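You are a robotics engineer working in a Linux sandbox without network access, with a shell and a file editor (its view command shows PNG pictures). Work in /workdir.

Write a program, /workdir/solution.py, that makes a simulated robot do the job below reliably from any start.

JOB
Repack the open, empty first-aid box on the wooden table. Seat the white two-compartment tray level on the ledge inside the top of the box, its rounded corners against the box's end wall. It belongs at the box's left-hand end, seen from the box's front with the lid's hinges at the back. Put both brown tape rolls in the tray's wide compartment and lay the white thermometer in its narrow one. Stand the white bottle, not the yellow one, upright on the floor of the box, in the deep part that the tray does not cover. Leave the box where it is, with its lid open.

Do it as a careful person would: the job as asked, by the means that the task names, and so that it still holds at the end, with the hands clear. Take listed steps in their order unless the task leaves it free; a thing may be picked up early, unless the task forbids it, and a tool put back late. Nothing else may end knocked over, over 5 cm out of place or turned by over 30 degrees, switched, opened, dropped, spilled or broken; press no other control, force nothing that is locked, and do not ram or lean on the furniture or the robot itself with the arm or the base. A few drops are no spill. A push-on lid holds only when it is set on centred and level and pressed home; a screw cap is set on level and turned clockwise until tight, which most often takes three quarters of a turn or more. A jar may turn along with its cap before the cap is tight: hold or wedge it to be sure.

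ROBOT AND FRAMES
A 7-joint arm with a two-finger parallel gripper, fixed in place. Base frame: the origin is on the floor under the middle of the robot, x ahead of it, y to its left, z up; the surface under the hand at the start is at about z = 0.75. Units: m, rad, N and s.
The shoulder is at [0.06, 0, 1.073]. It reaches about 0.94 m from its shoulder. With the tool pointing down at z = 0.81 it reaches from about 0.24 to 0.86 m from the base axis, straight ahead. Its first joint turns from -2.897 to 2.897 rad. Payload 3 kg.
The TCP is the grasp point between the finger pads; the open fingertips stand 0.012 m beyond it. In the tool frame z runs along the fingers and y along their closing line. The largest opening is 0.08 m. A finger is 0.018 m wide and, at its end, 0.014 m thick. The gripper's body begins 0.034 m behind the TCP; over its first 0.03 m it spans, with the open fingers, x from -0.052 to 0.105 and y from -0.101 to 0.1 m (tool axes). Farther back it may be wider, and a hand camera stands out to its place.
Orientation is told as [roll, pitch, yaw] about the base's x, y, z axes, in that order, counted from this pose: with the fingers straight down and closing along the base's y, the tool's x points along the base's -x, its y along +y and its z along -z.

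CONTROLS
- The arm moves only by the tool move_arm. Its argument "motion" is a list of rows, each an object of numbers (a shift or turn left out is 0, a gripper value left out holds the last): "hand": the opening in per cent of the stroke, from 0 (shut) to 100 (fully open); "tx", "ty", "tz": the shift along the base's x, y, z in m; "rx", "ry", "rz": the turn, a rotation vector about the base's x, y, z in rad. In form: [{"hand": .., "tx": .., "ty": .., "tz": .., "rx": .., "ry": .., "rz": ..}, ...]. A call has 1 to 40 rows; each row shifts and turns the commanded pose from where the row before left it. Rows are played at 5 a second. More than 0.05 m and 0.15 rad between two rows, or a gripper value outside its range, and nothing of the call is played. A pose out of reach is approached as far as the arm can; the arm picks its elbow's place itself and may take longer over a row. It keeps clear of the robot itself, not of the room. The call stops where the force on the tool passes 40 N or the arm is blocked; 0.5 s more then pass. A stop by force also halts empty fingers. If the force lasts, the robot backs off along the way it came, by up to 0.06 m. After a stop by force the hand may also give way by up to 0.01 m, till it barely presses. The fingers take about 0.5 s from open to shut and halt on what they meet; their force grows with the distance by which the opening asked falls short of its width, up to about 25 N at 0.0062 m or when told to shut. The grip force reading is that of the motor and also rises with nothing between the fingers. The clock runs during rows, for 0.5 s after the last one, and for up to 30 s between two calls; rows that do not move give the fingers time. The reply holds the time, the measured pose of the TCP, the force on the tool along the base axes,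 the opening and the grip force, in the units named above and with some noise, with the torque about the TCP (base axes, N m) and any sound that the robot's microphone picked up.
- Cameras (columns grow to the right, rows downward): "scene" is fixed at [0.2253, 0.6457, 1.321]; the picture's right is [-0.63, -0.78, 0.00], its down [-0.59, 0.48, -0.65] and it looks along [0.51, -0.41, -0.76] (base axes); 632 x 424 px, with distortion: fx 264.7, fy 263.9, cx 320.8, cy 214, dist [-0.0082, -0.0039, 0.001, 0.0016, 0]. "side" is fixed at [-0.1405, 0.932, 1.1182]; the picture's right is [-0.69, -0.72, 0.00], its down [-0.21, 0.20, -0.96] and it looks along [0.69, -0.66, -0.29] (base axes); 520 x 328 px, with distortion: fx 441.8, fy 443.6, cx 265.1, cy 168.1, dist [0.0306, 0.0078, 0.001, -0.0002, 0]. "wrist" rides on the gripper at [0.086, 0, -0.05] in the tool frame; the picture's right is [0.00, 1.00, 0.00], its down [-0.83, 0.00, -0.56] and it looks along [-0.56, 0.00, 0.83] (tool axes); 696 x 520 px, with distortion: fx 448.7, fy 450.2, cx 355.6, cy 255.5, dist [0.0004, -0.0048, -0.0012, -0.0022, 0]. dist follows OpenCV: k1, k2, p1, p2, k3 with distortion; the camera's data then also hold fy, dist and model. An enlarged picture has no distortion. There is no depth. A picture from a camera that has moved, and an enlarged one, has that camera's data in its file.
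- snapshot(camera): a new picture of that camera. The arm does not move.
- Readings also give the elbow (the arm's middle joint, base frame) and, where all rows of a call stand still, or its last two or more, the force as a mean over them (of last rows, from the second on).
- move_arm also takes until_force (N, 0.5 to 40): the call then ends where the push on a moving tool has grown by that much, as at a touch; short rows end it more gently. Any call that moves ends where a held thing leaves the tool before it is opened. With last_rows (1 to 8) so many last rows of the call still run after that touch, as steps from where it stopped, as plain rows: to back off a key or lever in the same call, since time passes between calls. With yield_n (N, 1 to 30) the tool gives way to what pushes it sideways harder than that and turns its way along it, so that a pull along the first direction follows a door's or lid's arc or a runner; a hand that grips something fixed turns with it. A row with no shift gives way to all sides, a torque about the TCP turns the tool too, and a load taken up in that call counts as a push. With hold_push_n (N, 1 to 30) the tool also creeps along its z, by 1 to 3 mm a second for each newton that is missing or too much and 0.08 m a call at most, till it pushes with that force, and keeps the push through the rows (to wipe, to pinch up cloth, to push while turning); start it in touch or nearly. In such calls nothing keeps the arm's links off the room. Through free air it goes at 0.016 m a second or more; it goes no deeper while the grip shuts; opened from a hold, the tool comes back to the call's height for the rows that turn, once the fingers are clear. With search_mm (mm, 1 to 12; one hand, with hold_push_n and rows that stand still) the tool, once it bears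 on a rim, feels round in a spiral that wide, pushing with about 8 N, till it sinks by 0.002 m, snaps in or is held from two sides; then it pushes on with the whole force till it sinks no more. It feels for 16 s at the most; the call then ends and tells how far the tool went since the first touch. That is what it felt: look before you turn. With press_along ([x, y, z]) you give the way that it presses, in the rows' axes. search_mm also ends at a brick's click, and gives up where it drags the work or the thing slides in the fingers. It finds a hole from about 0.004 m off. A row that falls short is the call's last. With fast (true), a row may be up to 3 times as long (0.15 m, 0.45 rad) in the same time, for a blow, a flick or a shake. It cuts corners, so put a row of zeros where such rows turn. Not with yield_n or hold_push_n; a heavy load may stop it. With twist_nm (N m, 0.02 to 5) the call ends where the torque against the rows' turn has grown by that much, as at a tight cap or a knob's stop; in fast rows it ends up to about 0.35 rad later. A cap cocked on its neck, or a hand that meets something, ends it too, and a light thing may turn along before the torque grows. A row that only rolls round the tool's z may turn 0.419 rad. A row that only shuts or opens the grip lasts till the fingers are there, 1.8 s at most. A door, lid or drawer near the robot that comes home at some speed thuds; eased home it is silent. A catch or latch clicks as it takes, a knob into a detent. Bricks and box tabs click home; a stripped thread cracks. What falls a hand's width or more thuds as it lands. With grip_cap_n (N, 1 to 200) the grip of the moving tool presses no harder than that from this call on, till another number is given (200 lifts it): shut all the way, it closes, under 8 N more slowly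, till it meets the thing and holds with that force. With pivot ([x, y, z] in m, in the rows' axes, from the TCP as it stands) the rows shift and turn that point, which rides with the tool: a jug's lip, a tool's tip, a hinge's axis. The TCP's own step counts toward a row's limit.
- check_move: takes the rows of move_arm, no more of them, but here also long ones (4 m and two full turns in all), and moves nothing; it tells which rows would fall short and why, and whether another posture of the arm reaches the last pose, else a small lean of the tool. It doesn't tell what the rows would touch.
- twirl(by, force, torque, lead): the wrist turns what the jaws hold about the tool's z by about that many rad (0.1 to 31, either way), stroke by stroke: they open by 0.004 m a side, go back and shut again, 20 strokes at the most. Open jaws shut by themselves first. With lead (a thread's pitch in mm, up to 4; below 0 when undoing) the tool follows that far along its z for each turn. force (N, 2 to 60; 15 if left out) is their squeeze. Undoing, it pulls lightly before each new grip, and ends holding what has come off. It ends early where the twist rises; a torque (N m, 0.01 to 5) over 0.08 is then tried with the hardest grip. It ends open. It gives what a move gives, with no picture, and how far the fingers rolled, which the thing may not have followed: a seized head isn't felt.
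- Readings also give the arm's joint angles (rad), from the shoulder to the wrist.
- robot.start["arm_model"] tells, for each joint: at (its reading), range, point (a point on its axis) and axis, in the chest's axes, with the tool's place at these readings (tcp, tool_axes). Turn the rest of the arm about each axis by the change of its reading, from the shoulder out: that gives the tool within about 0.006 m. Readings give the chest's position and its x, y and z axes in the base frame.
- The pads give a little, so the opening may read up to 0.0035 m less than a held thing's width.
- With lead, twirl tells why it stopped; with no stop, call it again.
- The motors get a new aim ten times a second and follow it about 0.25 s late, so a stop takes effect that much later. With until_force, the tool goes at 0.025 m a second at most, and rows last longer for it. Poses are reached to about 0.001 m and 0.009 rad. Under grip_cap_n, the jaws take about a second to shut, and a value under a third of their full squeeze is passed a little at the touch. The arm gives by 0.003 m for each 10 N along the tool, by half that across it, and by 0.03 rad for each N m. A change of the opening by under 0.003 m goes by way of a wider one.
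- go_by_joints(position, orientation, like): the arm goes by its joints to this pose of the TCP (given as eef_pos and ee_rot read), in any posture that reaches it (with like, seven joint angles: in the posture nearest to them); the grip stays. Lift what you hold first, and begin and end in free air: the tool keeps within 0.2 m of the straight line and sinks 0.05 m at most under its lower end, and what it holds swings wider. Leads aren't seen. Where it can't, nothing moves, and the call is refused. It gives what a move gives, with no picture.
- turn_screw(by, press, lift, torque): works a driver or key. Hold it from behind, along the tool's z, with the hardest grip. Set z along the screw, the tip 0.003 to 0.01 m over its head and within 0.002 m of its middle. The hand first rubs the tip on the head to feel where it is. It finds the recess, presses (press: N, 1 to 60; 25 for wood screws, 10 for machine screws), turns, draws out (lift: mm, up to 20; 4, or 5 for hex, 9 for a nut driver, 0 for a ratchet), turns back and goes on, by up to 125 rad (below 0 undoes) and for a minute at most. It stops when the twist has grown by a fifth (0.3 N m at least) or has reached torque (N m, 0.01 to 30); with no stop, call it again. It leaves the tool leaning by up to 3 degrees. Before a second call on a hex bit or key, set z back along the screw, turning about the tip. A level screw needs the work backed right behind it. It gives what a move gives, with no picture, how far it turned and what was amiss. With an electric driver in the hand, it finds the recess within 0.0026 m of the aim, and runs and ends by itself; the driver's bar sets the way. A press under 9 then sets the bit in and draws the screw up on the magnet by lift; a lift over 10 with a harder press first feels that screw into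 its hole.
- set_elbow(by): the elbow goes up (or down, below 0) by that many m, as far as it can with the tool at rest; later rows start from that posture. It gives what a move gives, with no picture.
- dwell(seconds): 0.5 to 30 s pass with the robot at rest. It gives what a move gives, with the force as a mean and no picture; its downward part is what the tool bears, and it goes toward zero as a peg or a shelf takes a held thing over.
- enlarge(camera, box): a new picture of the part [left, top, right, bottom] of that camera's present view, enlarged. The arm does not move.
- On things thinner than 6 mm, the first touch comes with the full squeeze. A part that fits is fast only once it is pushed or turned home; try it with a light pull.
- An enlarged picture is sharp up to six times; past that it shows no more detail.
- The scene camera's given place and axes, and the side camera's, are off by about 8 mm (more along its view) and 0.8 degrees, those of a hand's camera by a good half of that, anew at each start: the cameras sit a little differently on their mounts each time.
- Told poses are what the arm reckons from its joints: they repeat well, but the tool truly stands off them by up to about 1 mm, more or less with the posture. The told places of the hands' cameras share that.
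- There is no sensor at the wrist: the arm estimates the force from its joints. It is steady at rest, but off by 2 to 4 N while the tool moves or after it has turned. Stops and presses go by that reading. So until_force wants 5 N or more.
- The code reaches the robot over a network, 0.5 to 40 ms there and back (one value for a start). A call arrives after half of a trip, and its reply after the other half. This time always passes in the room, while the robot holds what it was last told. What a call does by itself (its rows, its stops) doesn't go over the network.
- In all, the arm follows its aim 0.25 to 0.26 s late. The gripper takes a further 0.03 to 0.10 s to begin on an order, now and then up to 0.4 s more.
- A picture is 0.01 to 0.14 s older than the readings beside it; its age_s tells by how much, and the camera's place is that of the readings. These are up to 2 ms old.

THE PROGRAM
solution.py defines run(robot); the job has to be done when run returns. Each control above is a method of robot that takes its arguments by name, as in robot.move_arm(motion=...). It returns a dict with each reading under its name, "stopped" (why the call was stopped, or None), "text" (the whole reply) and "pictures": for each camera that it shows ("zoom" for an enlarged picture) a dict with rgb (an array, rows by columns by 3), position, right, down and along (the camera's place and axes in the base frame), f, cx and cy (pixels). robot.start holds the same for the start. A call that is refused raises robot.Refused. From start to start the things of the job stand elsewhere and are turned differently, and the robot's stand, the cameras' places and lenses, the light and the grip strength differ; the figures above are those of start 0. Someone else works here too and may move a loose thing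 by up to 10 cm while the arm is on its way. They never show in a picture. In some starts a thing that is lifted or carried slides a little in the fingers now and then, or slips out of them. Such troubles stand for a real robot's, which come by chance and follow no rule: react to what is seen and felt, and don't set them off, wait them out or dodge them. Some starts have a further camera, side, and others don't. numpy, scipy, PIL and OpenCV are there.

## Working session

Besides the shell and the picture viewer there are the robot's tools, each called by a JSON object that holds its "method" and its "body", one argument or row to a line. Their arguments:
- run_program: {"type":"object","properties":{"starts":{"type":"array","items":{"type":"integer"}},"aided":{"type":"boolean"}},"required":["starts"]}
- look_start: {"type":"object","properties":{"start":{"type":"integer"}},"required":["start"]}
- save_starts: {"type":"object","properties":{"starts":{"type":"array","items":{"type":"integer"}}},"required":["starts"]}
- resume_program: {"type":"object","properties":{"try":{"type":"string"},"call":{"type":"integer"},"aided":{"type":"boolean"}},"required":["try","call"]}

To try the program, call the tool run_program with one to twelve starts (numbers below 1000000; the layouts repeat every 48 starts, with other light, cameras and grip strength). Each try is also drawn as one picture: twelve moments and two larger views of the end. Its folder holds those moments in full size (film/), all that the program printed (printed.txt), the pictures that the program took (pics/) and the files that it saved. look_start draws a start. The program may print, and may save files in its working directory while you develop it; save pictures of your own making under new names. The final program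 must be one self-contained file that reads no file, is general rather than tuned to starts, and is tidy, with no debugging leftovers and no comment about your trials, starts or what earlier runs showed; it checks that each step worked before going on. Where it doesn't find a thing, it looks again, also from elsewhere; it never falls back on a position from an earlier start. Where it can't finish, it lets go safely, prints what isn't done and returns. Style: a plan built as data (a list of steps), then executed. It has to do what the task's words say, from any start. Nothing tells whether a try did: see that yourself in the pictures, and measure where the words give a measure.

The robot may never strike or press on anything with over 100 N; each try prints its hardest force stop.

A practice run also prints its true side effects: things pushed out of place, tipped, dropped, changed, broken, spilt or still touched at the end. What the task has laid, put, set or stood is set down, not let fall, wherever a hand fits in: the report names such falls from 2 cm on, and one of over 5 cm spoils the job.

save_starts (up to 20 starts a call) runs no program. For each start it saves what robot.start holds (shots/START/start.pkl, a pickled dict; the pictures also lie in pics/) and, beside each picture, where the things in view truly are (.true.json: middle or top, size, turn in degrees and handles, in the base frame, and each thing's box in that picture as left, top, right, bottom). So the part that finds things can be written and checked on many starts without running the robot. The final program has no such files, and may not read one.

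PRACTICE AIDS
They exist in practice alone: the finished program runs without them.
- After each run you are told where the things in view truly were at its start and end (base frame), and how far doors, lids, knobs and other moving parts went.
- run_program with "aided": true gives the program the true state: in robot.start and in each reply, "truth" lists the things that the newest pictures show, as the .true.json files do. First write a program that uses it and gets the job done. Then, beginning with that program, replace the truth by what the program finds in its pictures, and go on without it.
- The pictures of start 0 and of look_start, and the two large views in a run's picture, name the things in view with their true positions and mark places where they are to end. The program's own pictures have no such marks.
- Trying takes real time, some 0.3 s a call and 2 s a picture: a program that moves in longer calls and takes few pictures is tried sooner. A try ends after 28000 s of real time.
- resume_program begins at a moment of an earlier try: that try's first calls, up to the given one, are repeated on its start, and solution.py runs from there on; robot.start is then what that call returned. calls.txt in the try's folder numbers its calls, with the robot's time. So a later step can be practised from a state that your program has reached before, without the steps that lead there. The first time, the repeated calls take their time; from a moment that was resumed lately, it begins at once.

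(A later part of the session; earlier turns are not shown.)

{"method": "run_program", "body": {
  "starts": [26,27,28,29,31,32,33,34,35,22,8,51],
  "aided": true
}}

```text
start 26: the program ran to its end; ended at 285 s after 173 calls; force stops 0; side effects: none; picture: runs/023_start26/film.png
truly, at the start (base frame, m): lift-out tray middle [0.437, 0.601, 0.766], turned -36.0 degrees; first-aid box ledge top [0.233, 0.765, 0.814], turned 46.0 degrees; plaster tape roll middle [0.234, 0.326, 0.762], turned -69.0 degrees; wide tray well top [0.421, 0.613, 0.753], turned -36.0 degrees; plaster tape roll middle [0.556, 0.448, 0.762], turned -15.0 degrees; digital thermometer middle [0.415, 0.28, 0.755], turned 134.0 degrees; narrow tray well top [0.469, 0.578, 0.753], turned -36.0 degrees; alcohol bottle middle [0.528, 0.332, 0.806], turned 113.0 degrees; first-aid box well top [0.31, 0.845, 0.753], turned 46.0 degrees; long gauze roll middle [0.206, 0.586, 0.763]; short gauze roll middle [0.216, 0.643, 0.764]
truly, at the end (base frame, m): lift-out tray middle [0.232, 0.766, 0.831], turned 46.0 degrees; first-aid box ledge top [0.231, 0.765, 0.814], turned 45.0 degrees; plaster tape roll middle [0.204, 0.764, 0.83], turned 167.0 degrees; wide tray well top [0.218, 0.752, 0.817], turned 46.0 degrees; plaster tape roll middle [0.244, 0.726, 0.83], turned -49.0 degrees; digital thermometer middle [0.263, 0.792, 0.823], turned 136.0 degrees; narrow tray well top [0.26, 0.795, 0.817], turned 46.0 degrees; alcohol bottle middle [0.302, 0.835, 0.809], turned -119.0 degrees; long gauze roll middle [0.206, 0.586, 0.763]; short gauze roll middle [0.216, 0.643, 0.764]
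truly, parts that move: thermometer button slides from 0 (shut) to 1 (open) mm: -0 at the start, -0 to -0 on the way, -0 at the end; red latch turns from 0 (shut) to 70 (open) degrees: 70.7 at the start, 70.7 to 70.7 on the way, 70.7 at the end; first-aid box lid turns from 0 (shut) to 90 (open) degrees: 107.7 at the start, 107.7 to 108.1 on the way, 108.1 at the end; red carry handle turns from 0 (shut) to 90 (open) degrees: 0.3 at the start, 0.3 to 0.3 on the way, 0.3 at the end
The box is packed.

start 27: the program ran to its end; ended at 364 s after 227 calls; force stops 0; side effects: none; picture: runs/023_start27/film.png
truly, at the start (base frame, m): lift-out tray middle [0.246, -0.515, 0.766], turned 59.0 degrees; first-aid box ledge top [0.294, -0.777, 0.814], turned -179.0 degrees; plaster tape roll middle [0.382, -0.526, 0.762], turned -116.0 degrees; wide tray well top [0.235, -0.532, 0.753], turned 59.0 degrees; plaster tape roll middle [0.418, -0.272, 0.762], turned 174.0 degrees; digital thermometer middle [0.637, -0.408, 0.755], turned 68.0 degrees; narrow tray well top [0.267, -0.481, 0.753], turned 59.0 degrees; alcohol bottle middle [0.257, -0.259, 0.806], turned -84.0 degrees; first-aid box well top [0.183, -0.779, 0.753], turned -179.0 degrees; long wrapped bandage middle [0.084, -0.517, 0.762]; torn foil wrapper middle [0.031, -0.612, 0.753], its own corners [[0.101, -0.592, 0.75], [0.041, -0.531, 0.762], [-0.049, -0.636, 0.77], [0.022, -0.684, 0.759]], 100% lying open; torn paper sleeve middle [0.064, -0.641, 0.754], its own corners [[0.088, -0.612, 0.754], [0.032, -0.63, 0.759], [0.042, -0.674, 0.765], [0.097, -0.654, 0.76]], 100% lying open; paper scrap middle [-0.033, -0.578, 0.754], its own corners [[-0.039, -0.557, 0.75], [-0.052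, -0.589, 0.75], [-0.03, -0.593, 0.755], [-0.014, -0.568, 0.75]], 100% lying open; bottle cap middle [-0.043, -0.76, 0.839], turned -148.0 degrees; short wrapped bandage middle [-0.055, -0.671, 0.763]; bottle cap middle [0.257, -0.259, 0.857], turned -84.0 degrees
truly, at the end (base frame, m): lift-out tray middle [0.292, -0.777, 0.831], turned -179.0 degrees; first-aid box ledge top [0.295, -0.777, 0.814], turned -180.0 degrees; plaster tape roll middle [0.315, -0.794, 0.83], turned 85.0 degrees; wide tray well top [0.312, -0.777, 0.817], turned -179.0 degrees; plaster tape roll middle [0.314, -0.741, 0.83], turned -94.0 degrees; digital thermometer middle [0.252, -0.776, 0.823], turned 90.0 degrees; narrow tray well top [0.252, -0.778, 0.817], turned -179.0 degrees; alcohol bottle middle [0.182, -0.778, 0.809], turned 27.0 degrees; long wrapped bandage middle [0.084, -0.517, 0.762]; torn foil wrapper middle [0.031, -0.612, 0.753], its own corners [[0.101, -0.592, 0.75], [0.041, -0.531, 0.762], [-0.049, -0.636, 0.77], [0.022, -0.684, 0.759]], 100% lying open; torn paper sleeve middle [0.064, -0.641, 0.754], its own corners [[0.088, -0.612, 0.754], [0.032, -0.63, 0.759], [0.042, -0.674, 0.765], [0.097, -0.654, 0.76]], 100% lying open; paper scrap middle [-0.033, -0.578, 0.754], its own corners [[-0.039, -0.557, 0.75], [-0.052, -0.589, 0.75], [-0.03, -0.593, 0.755], [-0.014, -0.568, 0.75]], 100% lying open; bottle cap middle [0.182, -0.778, 0.86], turned 27.0 degrees
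truly, parts that move: red latch turns from 0 (shut) to 70 (open) degrees: 70.7 at the start, 70.7 to 70.7 on the way, 70.7 at the end; first-aid box lid turns from 0 (shut) to 90 (open) degrees: 107.7 at the start, 107.7 to 108 on the way, 108 at the end; red carry handle turns from 0 (shut) to 90 (open) degrees: 0.3 at the start, 0.3 to 0.4 on the way, 0.4 at the end; thermometer button slides from 0 (shut) to 1 (open) mm: -0 at the start, -0 to -0 on the way, -0 at the end
The box is packed.

start 28: the program ran to its end; ended at 286 s after 176 calls; force stops 0; side effects: none; picture: runs/023_start28/film.png
truly, at the start (base frame, m): lift-out tray middle [0.45, 0.195, 0.766], turned 122.0 degrees; first-aid box ledge top [0.777, 0.244, 0.814], turned -89.0 degrees; plaster tape roll middle [0.586, 0.488, 0.762], turned 38.0 degrees; wide tray well top [0.461, 0.178, 0.753], turned 122.0 degrees; plaster tape roll middle [0.271, 0.455, 0.762], turned -155.0 degrees; digital thermometer middle [0.359, 0.575, 0.755], turned -109.0 degrees; narrow tray well top [0.429, 0.229, 0.753], turned 122.0 degrees; alcohol bottle middle [0.384, 0.051, 0.806], turned 62.0 degrees; first-aid box well top [0.779, 0.133, 0.753], turned -89.0 degrees; bottle cap middle [0.384, 0.051, 0.857], turned 62.0 degrees; clear case lid middle [0.559, -0.198, 0.778], turned to -0.0 degrees (shut 0.0, open 95.0); long wrapped bandage middle [0.517, 0.034, 0.762]; paper scrap middle [0.578, -0.083, 0.754], its own corners [[0.557, -0.089, 0.75], [0.589, -0.102, 0.75], [0.593, -0.08, 0.755], [0.568, -0.064, 0.75]], 100% lying open; iodine swab sachet middle [0.57, -0.181, 0.758]; clear plastic case middle [0.559, -0.198, 0.761], turned -118.0 degrees; alcohol swab sachet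 middle [0.546, -0.223, 0.756]
truly, at the end (base frame, m): lift-out tray middle [0.776, 0.244, 0.831], turned -89.0 degrees; first-aid box ledge top [0.776, 0.245, 0.814], turned -90.0 degrees; plaster tape roll middle [0.794, 0.266, 0.83], turned 10.0 degrees; wide tray well top [0.776, 0.264, 0.817], turned -89.0 degrees; plaster tape roll middle [0.74, 0.265, 0.83], turned 166.0 degrees; digital thermometer middle [0.777, 0.202, 0.823], turned -179.0 degrees; narrow tray well top [0.777, 0.204, 0.817], turned -89.0 degrees; alcohol bottle middle [0.777, 0.132, 0.809], turned -158.0 degrees; long wrapped bandage middle [0.517, 0.034, 0.762]; bottle cap middle [0.777, 0.132, 0.86], turned -158.0 degrees; torn foil wrapper middle [0.612, -0.019, 0.753], its own corners [[0.592, 0.051, 0.75], [0.531, -0.009, 0.762], [0.636, -0.099, 0.77], [0.684, -0.028, 0.759]], 100% lying open; torn paper sleeve middle [0.641, 0.014, 0.754], its own corners [[0.612, 0.038, 0.754], [0.63, -0.018, 0.759], [0.674, -0.008, 0.765], [0.654, 0.048, 0.76]], 100% lying open; paper scrap middle [0.578, -0.083, 0.754], its own corners [[0.557, -0.089, 0.75], [0.589, -0.102, 0.75], [0.593, -0.08, 0.755], [0.568, -0.064, 0.75]], 100% lying open; bottle cap middle [0.76, -0.093, 0.839], turned -58.0 degrees; paper scrap middle [0.737, 0.054, 0.753], its own corners [[0.738, 0.077, 0.751], [0.717, 0.049, 0.751], [0.735, 0.032, 0.753], [0.754, 0.059, 0.75]], 100% lying open; first-aid box middle [0.779, 0.19, 0.802], turned -90.0 degrees
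truly, parts that move: clear case lid turns from 0 (shut) to 95 (open) degrees: -0 at the start, -0 to -0 on the way, -0 at the end; red latch turns from 0 (shut) to 70 (open) degrees: 70.7 at the start, 70.7 to 70.7 on the way, 70.7 at the end; first-aid box lid turns from 0 (shut) to 90 (open) degrees: 107.7 at the start, 107.7 to 108.5 on the way, 108.5 at the end; red carry handle turns from 0 (shut) to 90 (open) degrees: 0.3 at the start, 0.3 to 0.4 on the way, 0.4 at the end; thermometer button slides from 0 (shut) to 1 (open) mm: -0 at the start, -0 to -0 on the way, -0 at the end
The box is packed.

start 29: the program ran to its end; ended at 263 s after 166 calls; force stops 0; side effects: none; picture: runs/023_start29/film.png
truly, at the start (base frame, m): lift-out tray middle [0.513, 0.203, 0.766], turned 4.0 degrees; first-aid box ledge top [0.777, 0.244, 0.814], turned -89.0 degrees; plaster tape roll middle [0.55, 0.384, 0.762], turned 165.0 degrees; wide tray well top [0.493, 0.202, 0.753], turned 4.0 degrees; plaster tape roll middle [0.264, 0.353, 0.762], turned -16.0 degrees; digital thermometer middle [0.462, 0.612, 0.755], turned -21.0 degrees; narrow tray well top [0.553, 0.206, 0.753], turned 4.0 degrees; alcohol bottle middle [0.38, 0.314, 0.806], turned -99.0 degrees; bottle cap middle [0.38, 0.314, 0.857], turned -99.0 degrees; thermometer button middle [0.412, 0.631, 0.762], slid to -0.0 (shut 0.0, open 0.001)
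truly, at the end (base frame, m): lift-out tray middle [0.778, 0.243, 0.831], turned -89.0 degrees; first-aid box ledge top [0.777, 0.245, 0.814], turned -89.0 degrees; plaster tape roll middle [0.796, 0.264, 0.83], turned 140.0 degrees; wide tray well top [0.777, 0.263, 0.817], turned -89.0 degrees; plaster tape roll middle [0.742, 0.265, 0.83], turned -98.0 degrees; digital thermometer middle [0.779, 0.203, 0.823], turned 1.0 degrees; narrow tray well top [0.779, 0.203, 0.817], turned -89.0 degrees; alcohol bottle middle [0.78, 0.131, 0.809], turned -135.0 degrees; long wrapped bandage middle [0.516, 0.034, 0.762]; thermometer button middle [0.725, 0.202, 0.829], slid to -0.0 (shut 0.0, open 0.001); bottle cap middle [0.78, 0.131, 0.86], turned -135.0 degrees; torn foil wrapper middle [0.612, -0.019, 0.753], its own corners [[0.592, 0.052, 0.75], [0.531, -0.009, 0.762], [0.636, -0.099, 0.77], [0.684, -0.028, 0.759]], 100% lying open; torn paper sleeve middle [0.641, 0.014, 0.754], its own corners [[0.612, 0.038, 0.754], [0.63, -0.018, 0.759], [0.674, -0.008, 0.765], [0.654, 0.048, 0.76]], 100% lying open; paper scrap middle [0.578, -0.083, 0.754], its own corners [[0.557, -0.089, 0.75], [0.589, -0.102, 0.75], [0.593, -0.08, 0.755], [0.568, -0.064, 0.75]], 100% lying open; bottle cap middle [0.76, -0.093, 0.839], turned -58.0 degrees; paper scrap middle [0.737, 0.054, 0.753], its own corners [[0.738, 0.077, 0.751], [0.717, 0.049, 0.751], [0.735, 0.032, 0.753], [0.754, 0.059, 0.75]], 100% lying open
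truly, parts that move: thermometer button slides from 0 (shut) to 1 (open) mm: -0 at the start, -0 to -0 on the way, -0 at the end; clear case lid turns from 0 (shut) to 95 (open) degrees: -0 at the start, -0 to -0 on the way, -0 at the end; red latch turns from 0 (shut) to 70 (open) degrees: 70.7 at the start, 70.7 to 70.7 on the way, 70.7 at the end; first-aid box lid turns from 0 (shut) to 90 (open) degrees: 107.7 at the start, 107.7 to 108 on the way, 107.9 at the end; red carry handle turns from 0 (shut) to 90 (open) degrees: 0.3 at the start, 0.3 to 0.4 on the way, 0.4 at the end
The box is packed.

start 31: the program ran to its end; ended at 267 s after 164 calls; force stops 0; side effects: none; picture: runs/023_start31/film.png
truly, at the start (base frame, m): lift-out tray middle [0.56, 0.228, 0.766], turned -80.0 degrees; first-aid box ledge top [0.777, 0.244, 0.814], turned -89.0 degrees; plaster tape roll middle [0.556, 0.61, 0.762], turned -152.0 degrees; wide tray well top [0.557, 0.248, 0.753], turned -80.0 degrees; plaster tape roll middle [0.234, 0.293, 0.762], turned 90.0 degrees; digital thermometer middle [0.417, 0.594, 0.755], turned -11.0 degrees; narrow tray well top [0.567, 0.188, 0.753], turned -80.0 degrees; alcohol bottle middle [0.421, 0.296, 0.806], turned 178.0 degrees; bottle cap middle [0.421, 0.296, 0.857], turned 178.0 degrees; thermometer button middle [0.364, 0.604, 0.762], slid to -0.0 (shut 0.0, open 0.001); long gauze roll middle [0.669, 0.39, 0.763]
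truly, at the end (base frame, m): lift-out tray middle [0.778, 0.245, 0.831], turned -89.0 degrees; first-aid box ledge top [0.777, 0.246, 0.814], turned -90.0 degrees; plaster tape roll middle [0.741, 0.265, 0.83], turned 90.0 degrees; wide tray well top [0.777, 0.265, 0.817], turned -89.0 degrees; plaster tape roll middle [0.795, 0.267, 0.83], turned -162.0 degrees; digital thermometer middle [0.778, 0.205, 0.823], turned 0.0 degrees; narrow tray well top [0.778, 0.205, 0.817], turned -89.0 degrees; alcohol bottle middle [0.78, 0.137, 0.809], turned 136.0 degrees; long wrapped bandage middle [0.517, 0.034, 0.762]; thermometer button middle [0.724, 0.204, 0.829], slid to -0.0 (shut 0.0, open 0.001); bottle cap middle [0.78, 0.137, 0.86], turned 136.0 degrees; torn foil wrapper middle [0.612, -0.019, 0.753], its own corners [[0.592, 0.051, 0.75], [0.531, -0.009, 0.762], [0.636, -0.099, 0.77], [0.684, -0.028, 0.759]], 100% lying open; torn paper sleeve middle [0.641, 0.014, 0.754], its own corners [[0.612, 0.038, 0.754], [0.63, -0.018, 0.759], [0.674, -0.008, 0.765], [0.654, 0.048, 0.76]], 100% lying open; paper scrap middle [0.578, -0.083, 0.754], its own corners [[0.557, -0.089, 0.75], [0.589, -0.102, 0.75], [0.593, -0.08, 0.755], [0.568, -0.064, 0.75]], 100% lying open; bottle cap middle [0.76, -0.093, 0.839], turned -58.0 degrees; paper scrap middle [0.737, 0.054, 0.753], its own corners [[0.738, 0.077, 0.751], [0.717, 0.049, 0.751], [0.735, 0.032, 0.753], [0.754, 0.059, 0.75]], 100% lying open
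truly, parts that move: thermometer button slides from 0 (shut) to 1 (open) mm: -0 at the start, -0 to -0 on the way, -0 at the end; clear case lid turns from 0 (shut) to 95 (open) degrees: -0 at the start, -0 to -0 on the way, -0 at the end; red latch turns from 0 (shut) to 70 (open) degrees: 70.7 at the start, 70.7 to 70.7 on the way, 70.7 at the end; first-aid box lid turns from 0 (shut) to 90 (open) degrees: 107.7 at the start, 107.7 to 108.5 on the way, 108.5 at the end; red carry handle turns from 0 (shut) to 90 (open) degrees: 0.3 at the start, 0.3 to 0.4 on the way, 0.4 at the end
The box is packed.

start 32: the program ran to its end; ended at 289 s after 158 calls; force stops 0; side effects: none; picture: runs/023_start32/film.png
truly, at the start (base frame, m): lift-out tray middle [0.584, 0.296, 0.766], turned 13.0 degrees; first-aid box ledge top [0.827, 0.344, 0.814], turned -89.0 degrees; plaster tape roll middle [0.618, 0.649, 0.762], turned -104.0 degrees; wide tray well top [0.565, 0.291, 0.753], turned 13.0 degrees; plaster tape roll middle [0.466, 0.367, 0.762], turned -3.0 degrees; digital thermometer middle [0.425, 0.66, 0.755], turned -94.0 degrees; narrow tray well top [0.623, 0.305, 0.753], turned 13.0 degrees; alcohol bottle middle [0.363, 0.372, 0.806], turned -116.0 degrees; bottle cap middle [0.363, 0.372, 0.857], turned -116.0 degrees; long wrapped bandage middle [0.566, 0.134, 0.762]; paper scrap middle [0.628, 0.017, 0.754], its own corners [[0.607, 0.011, 0.75], [0.639, -0.002, 0.75], [0.643, 0.02, 0.755], [0.618, 0.036, 0.75]], 100% lying open
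truly, at the end (base frame, m): lift-out tray middle [0.827, 0.343, 0.831], turned -90.0 degrees; first-aid box ledge top [0.828, 0.346, 0.814], turned -90.0 degrees; plaster tape roll middle [0.822, 0.364, 0.83], turned -56.0 degrees; wide tray well top [0.827, 0.363, 0.817], turned -90.0 degrees; plaster tape roll middle [0.78, 0.364, 0.83], turned 123.0 degrees; digital thermometer middle [0.828, 0.304, 0.823], turned 180.0 degrees; narrow tray well top [0.827, 0.303, 0.817], turned -90.0 degrees; alcohol bottle middle [0.828, 0.232, 0.809], turned 67.0 degrees; long wrapped bandage middle [0.566, 0.134, 0.762]; paper scrap middle [0.628, 0.017, 0.754], its own corners [[0.607, 0.011, 0.75], [0.639, -0.002, 0.75], [0.643, 0.02, 0.755], [0.618, 0.036, 0.75]], 100% lying open; torn foil wrapper middle [0.662, 0.081, 0.753], its own corners [[0.642, 0.152, 0.75], [0.581, 0.091, 0.762], [0.686, 0.001, 0.77], [0.734, 0.072, 0.759]], 100% lying open; torn paper sleeve middle [0.691, 0.114, 0.754], its own corners [[0.662, 0.138, 0.754], [0.68, 0.082, 0.759], [0.724, 0.092, 0.765], [0.704, 0.148, 0.76]], 100% lying open; clear case lid middle [0.61, -0.098, 0.778], turned to -0.0 degrees (shut 0.0, open 95.0); iodine swab sachet middle [0.62, -0.081, 0.758]; alcohol swab sachet middle [0.625, -0.075, 0.756]; bottle cap middle [0.828, 0.232, 0.86], turned 67.0 degrees
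truly, parts that move: clear case lid turns from 0 (shut) to 95 (open) degrees: -0 at the start, -0 to -0 on the way, -0 at the end; red latch turns from 0 (shut) to 70 (open) degrees: 70.7 at the start, 70.7 to 70.7 on the way, 70.7 at the end; first-aid box lid turns from 0 (shut) to 90 (open) degrees: 107.7 at the start, 107.7 to 108.1 on the way, 108.1 at the end; red carry handle turns from 0 (shut) to 90 (open) degrees: 0.3 at the start, 0.3 to 0.4 on the way, 0.4 at the end; thermometer button slides from 0 (shut) to 1 (open) mm: -0 at the start, -0 to -0 on the way, -0 at the end
The box is packed.

start 33: the program ran to its end; ended at 332 s after 184 calls; force stops 0; side effects: none; picture: runs/023_start33/film.png
truly, at the start (base frame, m): lift-out tray middle [0.631, 0.211, 0.766], turned -10.0 degrees; first-aid box ledge top [0.827, 0.244, 0.814], turned -89.0 degrees; plaster tape roll middle [0.64, 0.46, 0.762], turned -40.0 degrees; wide tray well top [0.611, 0.214, 0.753], turned -10.0 degrees; plaster tape roll middle [0.346, 0.341, 0.762], turned 60.0 degrees; digital thermometer middle [0.281, 0.428, 0.755], turned 76.0 degrees; narrow tray well top [0.67, 0.204, 0.753], turned -10.0 degrees; alcohol bottle middle [0.433, 0.059, 0.806], turned 140.0 degrees; bottle cap middle [0.433, 0.059, 0.857], turned 140.0 degrees; long wrapped bandage middle [0.567, 0.034, 0.762]; torn paper sleeve middle [0.691, 0.014, 0.754], its own corners [[0.662, 0.038, 0.754], [0.68, -0.018, 0.759], [0.724, -0.008, 0.765], [0.704, 0.047, 0.76]], 100% lying open; torn foil wrapper middle [0.662, -0.019, 0.753], its own corners [[0.642, 0.051, 0.75], [0.581, -0.009, 0.762], [0.686, -0.099, 0.77], [0.734, -0.028, 0.759]], 100% lying open; paper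 scrap middle [0.628, -0.083, 0.754], its own corners [[0.607, -0.089, 0.75], [0.639, -0.102, 0.75], [0.643, -0.08, 0.755], [0.618, -0.064, 0.75]], 100% lying open; short gauze roll middle [0.752, 0.342, 0.764]; first-aid box middle [0.83, 0.189, 0.802], turned -89.0 degrees; long gauze roll middle [0.719, 0.39, 0.763]
truly, at the end (base frame, m): lift-out tray middle [0.828, 0.241, 0.831], turned -89.0 degrees; first-aid box ledge top [0.827, 0.245, 0.814], turned -89.0 degrees; plaster tape roll middle [0.84, 0.262, 0.83], turned 17.0 degrees; wide tray well top [0.828, 0.261, 0.817], turned -89.0 degrees; plaster tape roll middle [0.792, 0.261, 0.83], turned 168.0 degrees; digital thermometer middle [0.828, 0.2, 0.823], turned -179.0 degrees; narrow tray well top [0.829, 0.201, 0.817], turned -89.0 degrees; alcohol bottle middle [0.829, 0.131, 0.809], turned -90.0 degrees; long wrapped bandage middle [0.567, 0.034, 0.762]; torn foil wrapper middle [0.662, -0.019, 0.753], its own corners [[0.642, 0.051, 0.75], [0.581, -0.009, 0.762], [0.686, -0.099, 0.77], [0.734, -0.028, 0.759]], 100% lying open; torn paper sleeve middle [0.691, 0.014, 0.754], its own corners [[0.662, 0.038, 0.754], [0.68, -0.018, 0.759], [0.724, -0.008, 0.765], [0.704, 0.047, 0.76]], 100% lying open; paper scrap middle [0.628, -0.083, 0.754], its own corners [[0.607, -0.089, 0.75], [0.639, -0.102, 0.75], [0.643, -0.08, 0.755], [0.618, -0.064, 0.75]], 100% lying open; bottle cap middle [0.829, 0.131, 0.86], turned -90.0 degrees
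truly, parts that move: thermometer button slides from 0 (shut) to 1 (open) mm: -0 at the start, -0 to -0 on the way, -0 at the end; clear case lid turns from 0 (shut) to 95 (open) degrees: -0 at the start, -0 to -0 on the way, -0 at the end; red latch turns from 0 (shut) to 70 (open) degrees: 70.7 at the start, 70.7 to 70.7 on the way, 70.7 at the end; first-aid box lid turns from 0 (shut) to 90 (open) degrees: 107.7 at the start, 107.7 to 107.9 on the way, 107.9 at the end; red carry handle turns from 0 (shut) to 90 (open) degrees: 0.3 at the start, 0.3 to 0.3 on the way, 0.3 at the end
The box is packed.

start 34: the program ran to its end; ended at 287 s after 172 calls; force stops 0; side effects: none; picture: runs/023_start34/film.png
truly, at the start (base frame, m): lift-out tray middle [0.54, 0.287, 0.766], turned -39.0 degrees; first-aid box ledge top [0.777, 0.294, 0.814], turned -89.0 degrees; plaster tape roll middle [0.673, 0.524, 0.762], turned 167.0 degrees; wide tray well top [0.524, 0.3, 0.753], turned -39.0 degrees; plaster tape roll middle [0.277, 0.183, 0.762], turned -54.0 degrees; digital thermometer middle [0.354, 0.517, 0.755], turned -69.0 degrees; narrow tray well top [0.571, 0.262, 0.753], turned -39.0 degrees; alcohol bottle middle [0.269, 0.357, 0.806], turned -55.0 degrees; first-aid box well top [0.779, 0.183, 0.753], turned -89.0 degrees; long wrapped bandage middle [0.516, 0.084, 0.762]; paper scrap middle [0.578, -0.033, 0.754], its own corners [[0.557, -0.039, 0.75], [0.589, -0.052, 0.75], [0.593, -0.03, 0.755], [0.568, -0.014, 0.75]], 100% lying open; clear case lid middle [0.56, -0.148, 0.778], turned to -0.0 degrees (shut 0.0, open 95.0); torn foil wrapper middle [0.612, 0.031, 0.753], its own corners [[0.592, 0.102, 0.75],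 [0.531, 0.041, 0.762], [0.636, -0.049, 0.77], [0.684, 0.022, 0.759]], 100% lying open; iodine swab sachet middle [0.57, -0.131, 0.758]; alcohol swab sachet middle [0.575, -0.125, 0.756]; clear plastic case middle [0.559, -0.148, 0.761], turned -118.0 degrees
truly, at the end (base frame, m): lift-out tray middle [0.776, 0.294, 0.831], turned -90.0 degrees; first-aid box ledge top [0.777, 0.295, 0.814], turned -90.0 degrees; plaster tape roll middle [0.741, 0.315, 0.83], turned -134.0 degrees; wide tray well top [0.776, 0.314, 0.817], turned -90.0 degrees; plaster tape roll middle [0.796, 0.314, 0.83], turned 60.0 degrees; digital thermometer middle [0.779, 0.254, 0.823], turned -179.0 degrees; narrow tray well top [0.776, 0.254, 0.817], turned -90.0 degrees; alcohol bottle middle [0.779, 0.183, 0.809], turned 73.0 degrees; long wrapped bandage middle [0.516, 0.084, 0.762]; torn foil wrapper middle [0.612, 0.031, 0.753], its own corners [[0.592, 0.102, 0.75], [0.531, 0.041, 0.762], [0.636, -0.049, 0.77], [0.684, 0.022, 0.759]], 100% lying open; torn paper sleeve middle [0.641, 0.064, 0.754], its own corners [[0.612, 0.088, 0.754], [0.63, 0.032, 0.759], [0.674, 0.042, 0.765], [0.654, 0.098, 0.76]], 100% lying open; paper scrap middle [0.578, -0.033, 0.754], its own corners [[0.557, -0.039, 0.75], [0.589, -0.052, 0.75], [0.593, -0.03, 0.755], [0.568, -0.014, 0.75]], 100% lying open; bottle cap middle [0.779, 0.183, 0.86], turned 73.0 degrees; bottle cap middle [0.76, -0.043, 0.839], turned -58.0 degrees; clear case lid middle [0.56, -0.148, 0.778], turned to -0.0 degrees (shut 0.0, open 95.0); short wrapped bandage middle [0.671, -0.055, 0.763]
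truly, parts that move: clear case lid turns from 0 (shut) to 95 (open) degrees: -0 at the start, -0 to -0 on the way, -0 at the end; red latch turns from 0 (shut) to 70 (open) degrees: 70.7 at the start, 70.7 to 70.7 on the way, 70.7 at the end; first-aid box lid turns from 0 (shut) to 90 (open) degrees: 107.7 at the start, 107.7 to 108.6 on the way, 108.6 at the end; red carry handle turns from 0 (shut) to 90 (open) degrees: 0.3 at the start, 0.3 to 0.4 on the way, 0.4 at the end; thermometer button slides from 0 (shut) to 1 (open) mm: -0 at the start, -0 to -0 on the way, -0 at the end
The box is packed.

start 35: the program ran to its end; ended at 340 s after 189 calls; force stops 0; side effects: none; picture: runs/023_start35/film.png
truly, at the start (base frame, m): lift-out tray middle [0.616, 0.337, 0.766], turned 8.0 degrees; first-aid box ledge top [0.827, 0.344, 0.814], turned -89.0 degrees; plaster tape roll middle [0.593, 0.648, 0.762], turned 125.0 degrees; wide tray well top [0.596, 0.334, 0.753], turned 8.0 degrees; plaster tape roll middle [0.349, 0.314, 0.762], turned -85.0 degrees; digital thermometer middle [0.479, 0.531, 0.755], turned -173.0 degrees; narrow tray well top [0.656, 0.343, 0.753], turned 8.0 degrees; alcohol bottle middle [0.308, 0.247, 0.806], turned -24.0 degrees; bottle cap middle [0.308, 0.247, 0.857], turned -24.0 degrees; thermometer button middle [0.532, 0.537, 0.762], slid to -0.0 (shut 0.0, open 0.001)
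truly, at the end (base frame, m): lift-out tray middle [0.826, 0.344, 0.831], turned -89.0 degrees; first-aid box ledge top [0.826, 0.345, 0.814], turned -90.0 degrees; plaster tape roll middle [0.82, 0.365, 0.83], turned 172.0 degrees; wide tray well top [0.826, 0.364, 0.817], turned -89.0 degrees; plaster tape roll middle [0.779, 0.364, 0.83], turned 72.0 degrees; digital thermometer middle [0.825, 0.303, 0.823], turned -179.0 degrees; narrow tray well top [0.826, 0.304, 0.817], turned -89.0 degrees; alcohol bottle middle [0.825, 0.232, 0.809], turned 129.0 degrees; long wrapped bandage middle [0.567, 0.134, 0.762]; paper scrap middle [0.628, 0.017, 0.754], its own corners [[0.607, 0.011, 0.75], [0.639, -0.002, 0.75], [0.643, 0.02, 0.755], [0.618, 0.036, 0.75]], 100% lying open; torn foil wrapper middle [0.662, 0.081, 0.753], its own corners [[0.642, 0.151, 0.75], [0.581, 0.091, 0.762], [0.686, 0.001, 0.77], [0.734, 0.072, 0.759]], 100% lying open; torn paper sleeve middle [0.691, 0.114, 0.754], its own corners [[0.662, 0.138, 0.754], [0.68, 0.082, 0.759], [0.724, 0.092, 0.765], [0.704, 0.147, 0.76]], 100% lying open; clear case lid middle [0.609, -0.098, 0.778], turned to -0.0 degrees (shut 0.0, open 95.0); iodine swab sachet middle [0.62, -0.081, 0.758]; alcohol swab sachet middle [0.625, -0.075, 0.756]; bottle cap middle [0.825, 0.232, 0.86], turned 129.0 degrees
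truly, parts that move: thermometer button slides from 0 (shut) to 1 (open) mm: -0 at the start, -0 to -0 on the way, -0 at the end; clear case lid turns from 0 (shut) to 95 (open) degrees: -0 at the start, -0 to -0 on the way, -0 at the end; red latch turns from 0 (shut) to 70 (open) degrees: 70.7 at the start, 70.7 to 70.7 on the way, 70.7 at the end; first-aid box lid turns from 0 (shut) to 90 (open) degrees: 107.7 at the start, 107.7 to 108.7 on the way, 108.7 at the end; red carry handle turns from 0 (shut) to 90 (open) degrees: 0.3 at the start, 0.3 to 0.4 on the way, 0.4 at the end
The box is packed.

start 22: the program ran to its end; ended at 461 s after 276 calls; force stops 0; side effects: none; picture: runs/023_start22/film.png
truly, at the start (base frame, m): lift-out tray middle [0.585, 0.213, 0.766], turned -21.0 degrees; first-aid box ledge top [0.777, 0.244, 0.814], turned -89.0 degrees; plaster tape roll middle [0.516, 0.546, 0.762], turned -37.0 degrees; wide tray well top [0.566, 0.22, 0.753], turned -21.0 degrees; plaster tape roll middle [0.408, 0.543, 0.762], turned 3.0 degrees; digital thermometer middle [0.274, 0.351, 0.755], turned 125.0 degrees; narrow tray well top [0.622, 0.199, 0.753], turned -21.0 degrees; alcohol bottle middle [0.312, 0.464, 0.806], turned 43.0 degrees; bottle cap middle [0.312, 0.464, 0.857], turned 43.0 degrees; long gauze roll middle [0.668, 0.39, 0.763]; short gauze roll middle [0.702, 0.343, 0.764]
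truly, at the end (base frame, m): lift-out tray middle [0.768, 0.245, 0.831], turned -89.0 degrees; first-aid box ledge top [0.768, 0.246, 0.814], turned -90.0 degrees; plaster tape roll middle [0.783, 0.267, 0.83], turned -69.0 degrees; wide tray well top [0.768, 0.265, 0.817], turned -89.0 degrees; plaster tape roll middle [0.733, 0.267, 0.83], turned 152.0 degrees; digital thermometer middle [0.731, 0.205, 0.841], turned -179.0 degrees; narrow tray well top [0.769, 0.205, 0.817], turned -89.0 degrees; alcohol bottle middle [0.77, 0.133, 0.809], turned -21.0 degrees; long wrapped bandage middle [0.516, 0.034, 0.762]; bottle cap middle [0.77, 0.133, 0.86], turned -21.0 degrees; torn foil wrapper middle [0.612, -0.019, 0.753], its own corners [[0.592, 0.052, 0.75], [0.531, -0.009, 0.762], [0.636, -0.099, 0.77], [0.684, -0.028, 0.759]], 100% lying open; torn paper sleeve middle [0.641, 0.014, 0.754], its own corners [[0.612, 0.038, 0.754], [0.63, -0.018, 0.759], [0.674, -0.008, 0.765], [0.654, 0.048, 0.76]], 100% lying open; paper scrap middle [0.578, -0.083, 0.754], its own corners [[0.557, -0.089, 0.75], [0.589, -0.102, 0.75], [0.593, -0.08, 0.755], [0.568, -0.064, 0.75]], 100% lying open; first-aid box middle [0.771, 0.191, 0.802], turned -90.0 degrees; paper scrap middle [0.737, 0.054, 0.753], its own corners [[0.738, 0.077, 0.751], [0.717, 0.049, 0.751], [0.735, 0.032, 0.753], [0.754, 0.059, 0.75]], 100% lying open; bottle cap middle [0.76, -0.093, 0.839], turned -58.0 degrees
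truly, parts that move: thermometer button slides from 0 (shut) to 1 (open) mm: -0 at the start, -0 to -0 on the way, -0 at the end; clear case lid turns from 0 (shut) to 95 (open) degrees: -0 at the start, -0 to -0 on the way, -0 at the end; red latch turns from 0 (shut) to 70 (open) degrees: 70.7 at the start, 70.7 to 71.5 on the way, 71.5 at the end; first-aid box lid turns from 0 (shut) to 90 (open) degrees: 107.7 at the start, 107.7 to 125.5 on the way, 112.2 at the end; red carry handle turns from 0 (shut) to 90 (open) degrees: 0.3 at the start, 0.3 to 1.6 on the way, 1.6 at the end
Not done: seat the tray at the box's left end; lay the thermometer in the narrow compartment.

start 8: the program ran to its end; ended at 327 s after 202 calls; force stops 0; side effects: none; picture: runs/023_start8/film.png
truly, at the start (base frame, m): lift-out tray middle [0.575, 0.327, 0.766], turned 0.0 degrees; first-aid box ledge top [0.777, 0.344, 0.814], turned -89.0 degrees; plaster tape roll middle [0.47, 0.684, 0.762], turned -56.0 degrees; wide tray well top [0.555, 0.327, 0.753], turned 0.0 degrees; plaster tape roll middle [0.425, 0.46, 0.762], turned 73.0 degrees; digital thermometer middle [0.392, 0.554, 0.755], turned -127.0 degrees; narrow tray well top [0.615, 0.327, 0.753], turned 0.0 degrees; alcohol bottle middle [0.36, 0.247, 0.806], turned 99.0 degrees; bottle cap middle [0.36, 0.247, 0.857], turned 99.0 degrees; long wrapped bandage middle [0.517, 0.134, 0.762]; paper scrap middle [0.578, 0.017, 0.754], its own corners [[0.557, 0.011, 0.75], [0.589, -0.002, 0.75], [0.593, 0.02, 0.755], [0.568, 0.036, 0.75]], 100% lying open; torn foil wrapper middle [0.612, 0.081, 0.753], its own corners [[0.592, 0.151, 0.75], [0.531, 0.091, 0.762], [0.636, 0.001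, 0.77], [0.684, 0.072, 0.759]], 100% lying open; clear case lid middle [0.559, -0.098, 0.778], turned to -0.0 degrees (shut 0.0, open 95.0); iodine swab sachet middle [0.57, -0.081, 0.758]; alcohol swab sachet middle [0.575, -0.075, 0.756]; torn paper sleeve middle [0.641, 0.114, 0.754], its own corners [[0.612, 0.138, 0.754], [0.63, 0.082, 0.759], [0.674, 0.092, 0.765], [0.654, 0.148, 0.76]], 100% lying open
truly, at the end (base frame, m): lift-out tray middle [0.774, 0.342, 0.831], turned -91.0 degrees; first-aid box ledge top [0.775, 0.344, 0.814], turned -90.0 degrees; plaster tape roll middle [0.745, 0.363, 0.83], turned -34.0 degrees; wide tray well top [0.774, 0.362, 0.817], turned -91.0 degrees; plaster tape roll middle [0.792, 0.363, 0.83], turned 135.0 degrees; digital thermometer middle [0.777, 0.302, 0.823], turned -180.0 degrees; narrow tray well top [0.773, 0.302, 0.817], turned -91.0 degrees; alcohol bottle middle [0.776, 0.232, 0.809], turned -169.0 degrees; long wrapped bandage middle [0.517, 0.134, 0.762]; torn foil wrapper middle [0.612, 0.081, 0.753], its own corners [[0.592, 0.151, 0.75], [0.531, 0.091, 0.762], [0.636, 0.001, 0.77], [0.684, 0.072, 0.759]], 100% lying open; paper scrap middle [0.578, 0.017, 0.754], its own corners [[0.557, 0.011, 0.75], [0.589, -0.002, 0.75], [0.593, 0.02, 0.755], [0.568, 0.036, 0.75]], 100% lying open; torn paper sleeve middle [0.641, 0.114, 0.754], its own corners [[0.612, 0.138, 0.754], [0.63, 0.082, 0.759], [0.674, 0.092, 0.765], [0.654, 0.148, 0.76]], 100% lying open; bottle cap middle [0.776, 0.232, 0.86], turned -169.0 degrees; clear case lid middle [0.559, -0.098, 0.778], turned to -0.0 degrees (shut 0.0, open 95.0); bottle cap middle [0.76, 0.007, 0.839], turned -58.0 degrees; alcohol swab sachet middle [0.575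, -0.075, 0.756]
truly, parts that move: clear case lid turns from 0 (shut) to 95 (open) degrees: -0 at the start, -0 to -0 on the way, -0 at the end; red latch turns from 0 (shut) to 70 (open) degrees: 70.7 at the start, 70.7 to 70.7 on the way, 70.7 at the end; first-aid box lid turns from 0 (shut) to 90 (open) degrees: 107.7 at the start, 107.7 to 109.4 on the way, 109.4 at the end; red carry handle turns from 0 (shut) to 90 (open) degrees: 0.3 at the start, 0.3 to 0.4 on the way, 0.4 at the end; thermometer button slides from 0 (shut) to 1 (open) mm: -0 at the start, -0 to -0 on the way, -0 at the end
The box is packed.

start 51: the program ran to its end; ended at 317 s after 197 calls; force stops 0; side effects: none; picture: runs/023_start51/film.png
truly, at the start (base frame, m): lift-out tray middle [0.569, 0.208, 0.766], turned 81.0 degrees; first-aid box ledge top [0.777, 0.244, 0.814], turned -89.0 degrees; plaster tape roll middle [0.607, 0.485, 0.762], turned -46.0 degrees; wide tray well top [0.566, 0.188, 0.753], turned 81.0 degrees; plaster tape roll middle [0.326, 0.406, 0.762], turned 68.0 degrees; digital thermometer middle [0.341, 0.505, 0.755], turned -176.0 degrees; narrow tray well top [0.575, 0.247, 0.753], turned 81.0 degrees; alcohol bottle middle [0.415, 0.431, 0.806], turned -28.0 degrees; bottle cap middle [0.415, 0.431, 0.857], turned -28.0 degrees; thermometer button middle [0.394, 0.508, 0.762], slid to -0.0 (shut 0.0, open 0.001); long gauze roll middle [0.669, 0.39, 0.763]; short gauze roll middle [0.702, 0.342, 0.764]; long wrapped bandage middle [0.517, 0.034, 0.762]; first-aid box middle [0.78, 0.189, 0.802], turned -89.0 degrees
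truly, at the end (base frame, m): lift-out tray middle [0.778, 0.244, 0.831], turned -89.0 degrees; first-aid box ledge top [0.778, 0.246, 0.814], turned -90.0 degrees; plaster tape roll middle [0.796, 0.265, 0.83], turned -77.0 degrees; wide tray well top [0.778, 0.264, 0.817], turned -89.0 degrees; plaster tape roll middle [0.741, 0.265, 0.83], turned -39.0 degrees; digital thermometer middle [0.777, 0.204, 0.823], turned -179.0 degrees; narrow tray well top [0.778, 0.204, 0.817], turned -89.0 degrees; alcohol bottle middle [0.779, 0.134, 0.809], turned 97.0 degrees; long wrapped bandage middle [0.517, 0.034, 0.762]; bottle cap middle [0.779, 0.134, 0.86], turned 97.0 degrees; torn foil wrapper middle [0.612, -0.019, 0.753], its own corners [[0.592, 0.051, 0.75], [0.531, -0.009, 0.762], [0.636, -0.099, 0.77], [0.684, -0.028, 0.759]], 100% lying open; torn paper sleeve middle [0.641, 0.014, 0.754], its own corners [[0.612, 0.038, 0.754], [0.63, -0.018, 0.759], [0.674, -0.008, 0.765], [0.654, 0.048, 0.76]], 100% lying open; paper scrap middle [0.578, -0.083, 0.754], its own corners [[0.557, -0.089, 0.75], [0.589, -0.102, 0.75], [0.593, -0.08, 0.755], [0.568, -0.064, 0.75]], 100% lying open; bottle cap middle [0.76, -0.093, 0.839], turned -58.0 degrees; paper scrap middle [0.737, 0.054, 0.753], its own corners [[0.738, 0.077, 0.751], [0.717, 0.049, 0.751], [0.735, 0.032, 0.753], [0.754, 0.059, 0.75]], 100% lying open; first-aid box middle [0.78, 0.19, 0.802], turned -90.0 degrees
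truly, parts that move: thermometer button slides from 0 (shut) to 1 (open) mm: -0 at the start, -0 to -0 on the way, -0 at the end; clear case lid turns from 0 (shut) to 95 (open) degrees: -0 at the start, -0 to -0 on the way, -0 at the end; red latch turns from 0 (shut) to 70 (open) degrees: 70.7 at the start, 70.7 to 70.7 on the way, 70.7 at the end; first-aid box lid turns from 0 (shut) to 90 (open) degrees: 107.7 at the start, 107.7 to 108.2 on the way, 108.1 at the end; red carry handle turns from 0 (shut) to 90 (open) degrees: 0.3 at the start, 0.3 to 0.4 on the way, 0.4 at the end
The box is packed.
```

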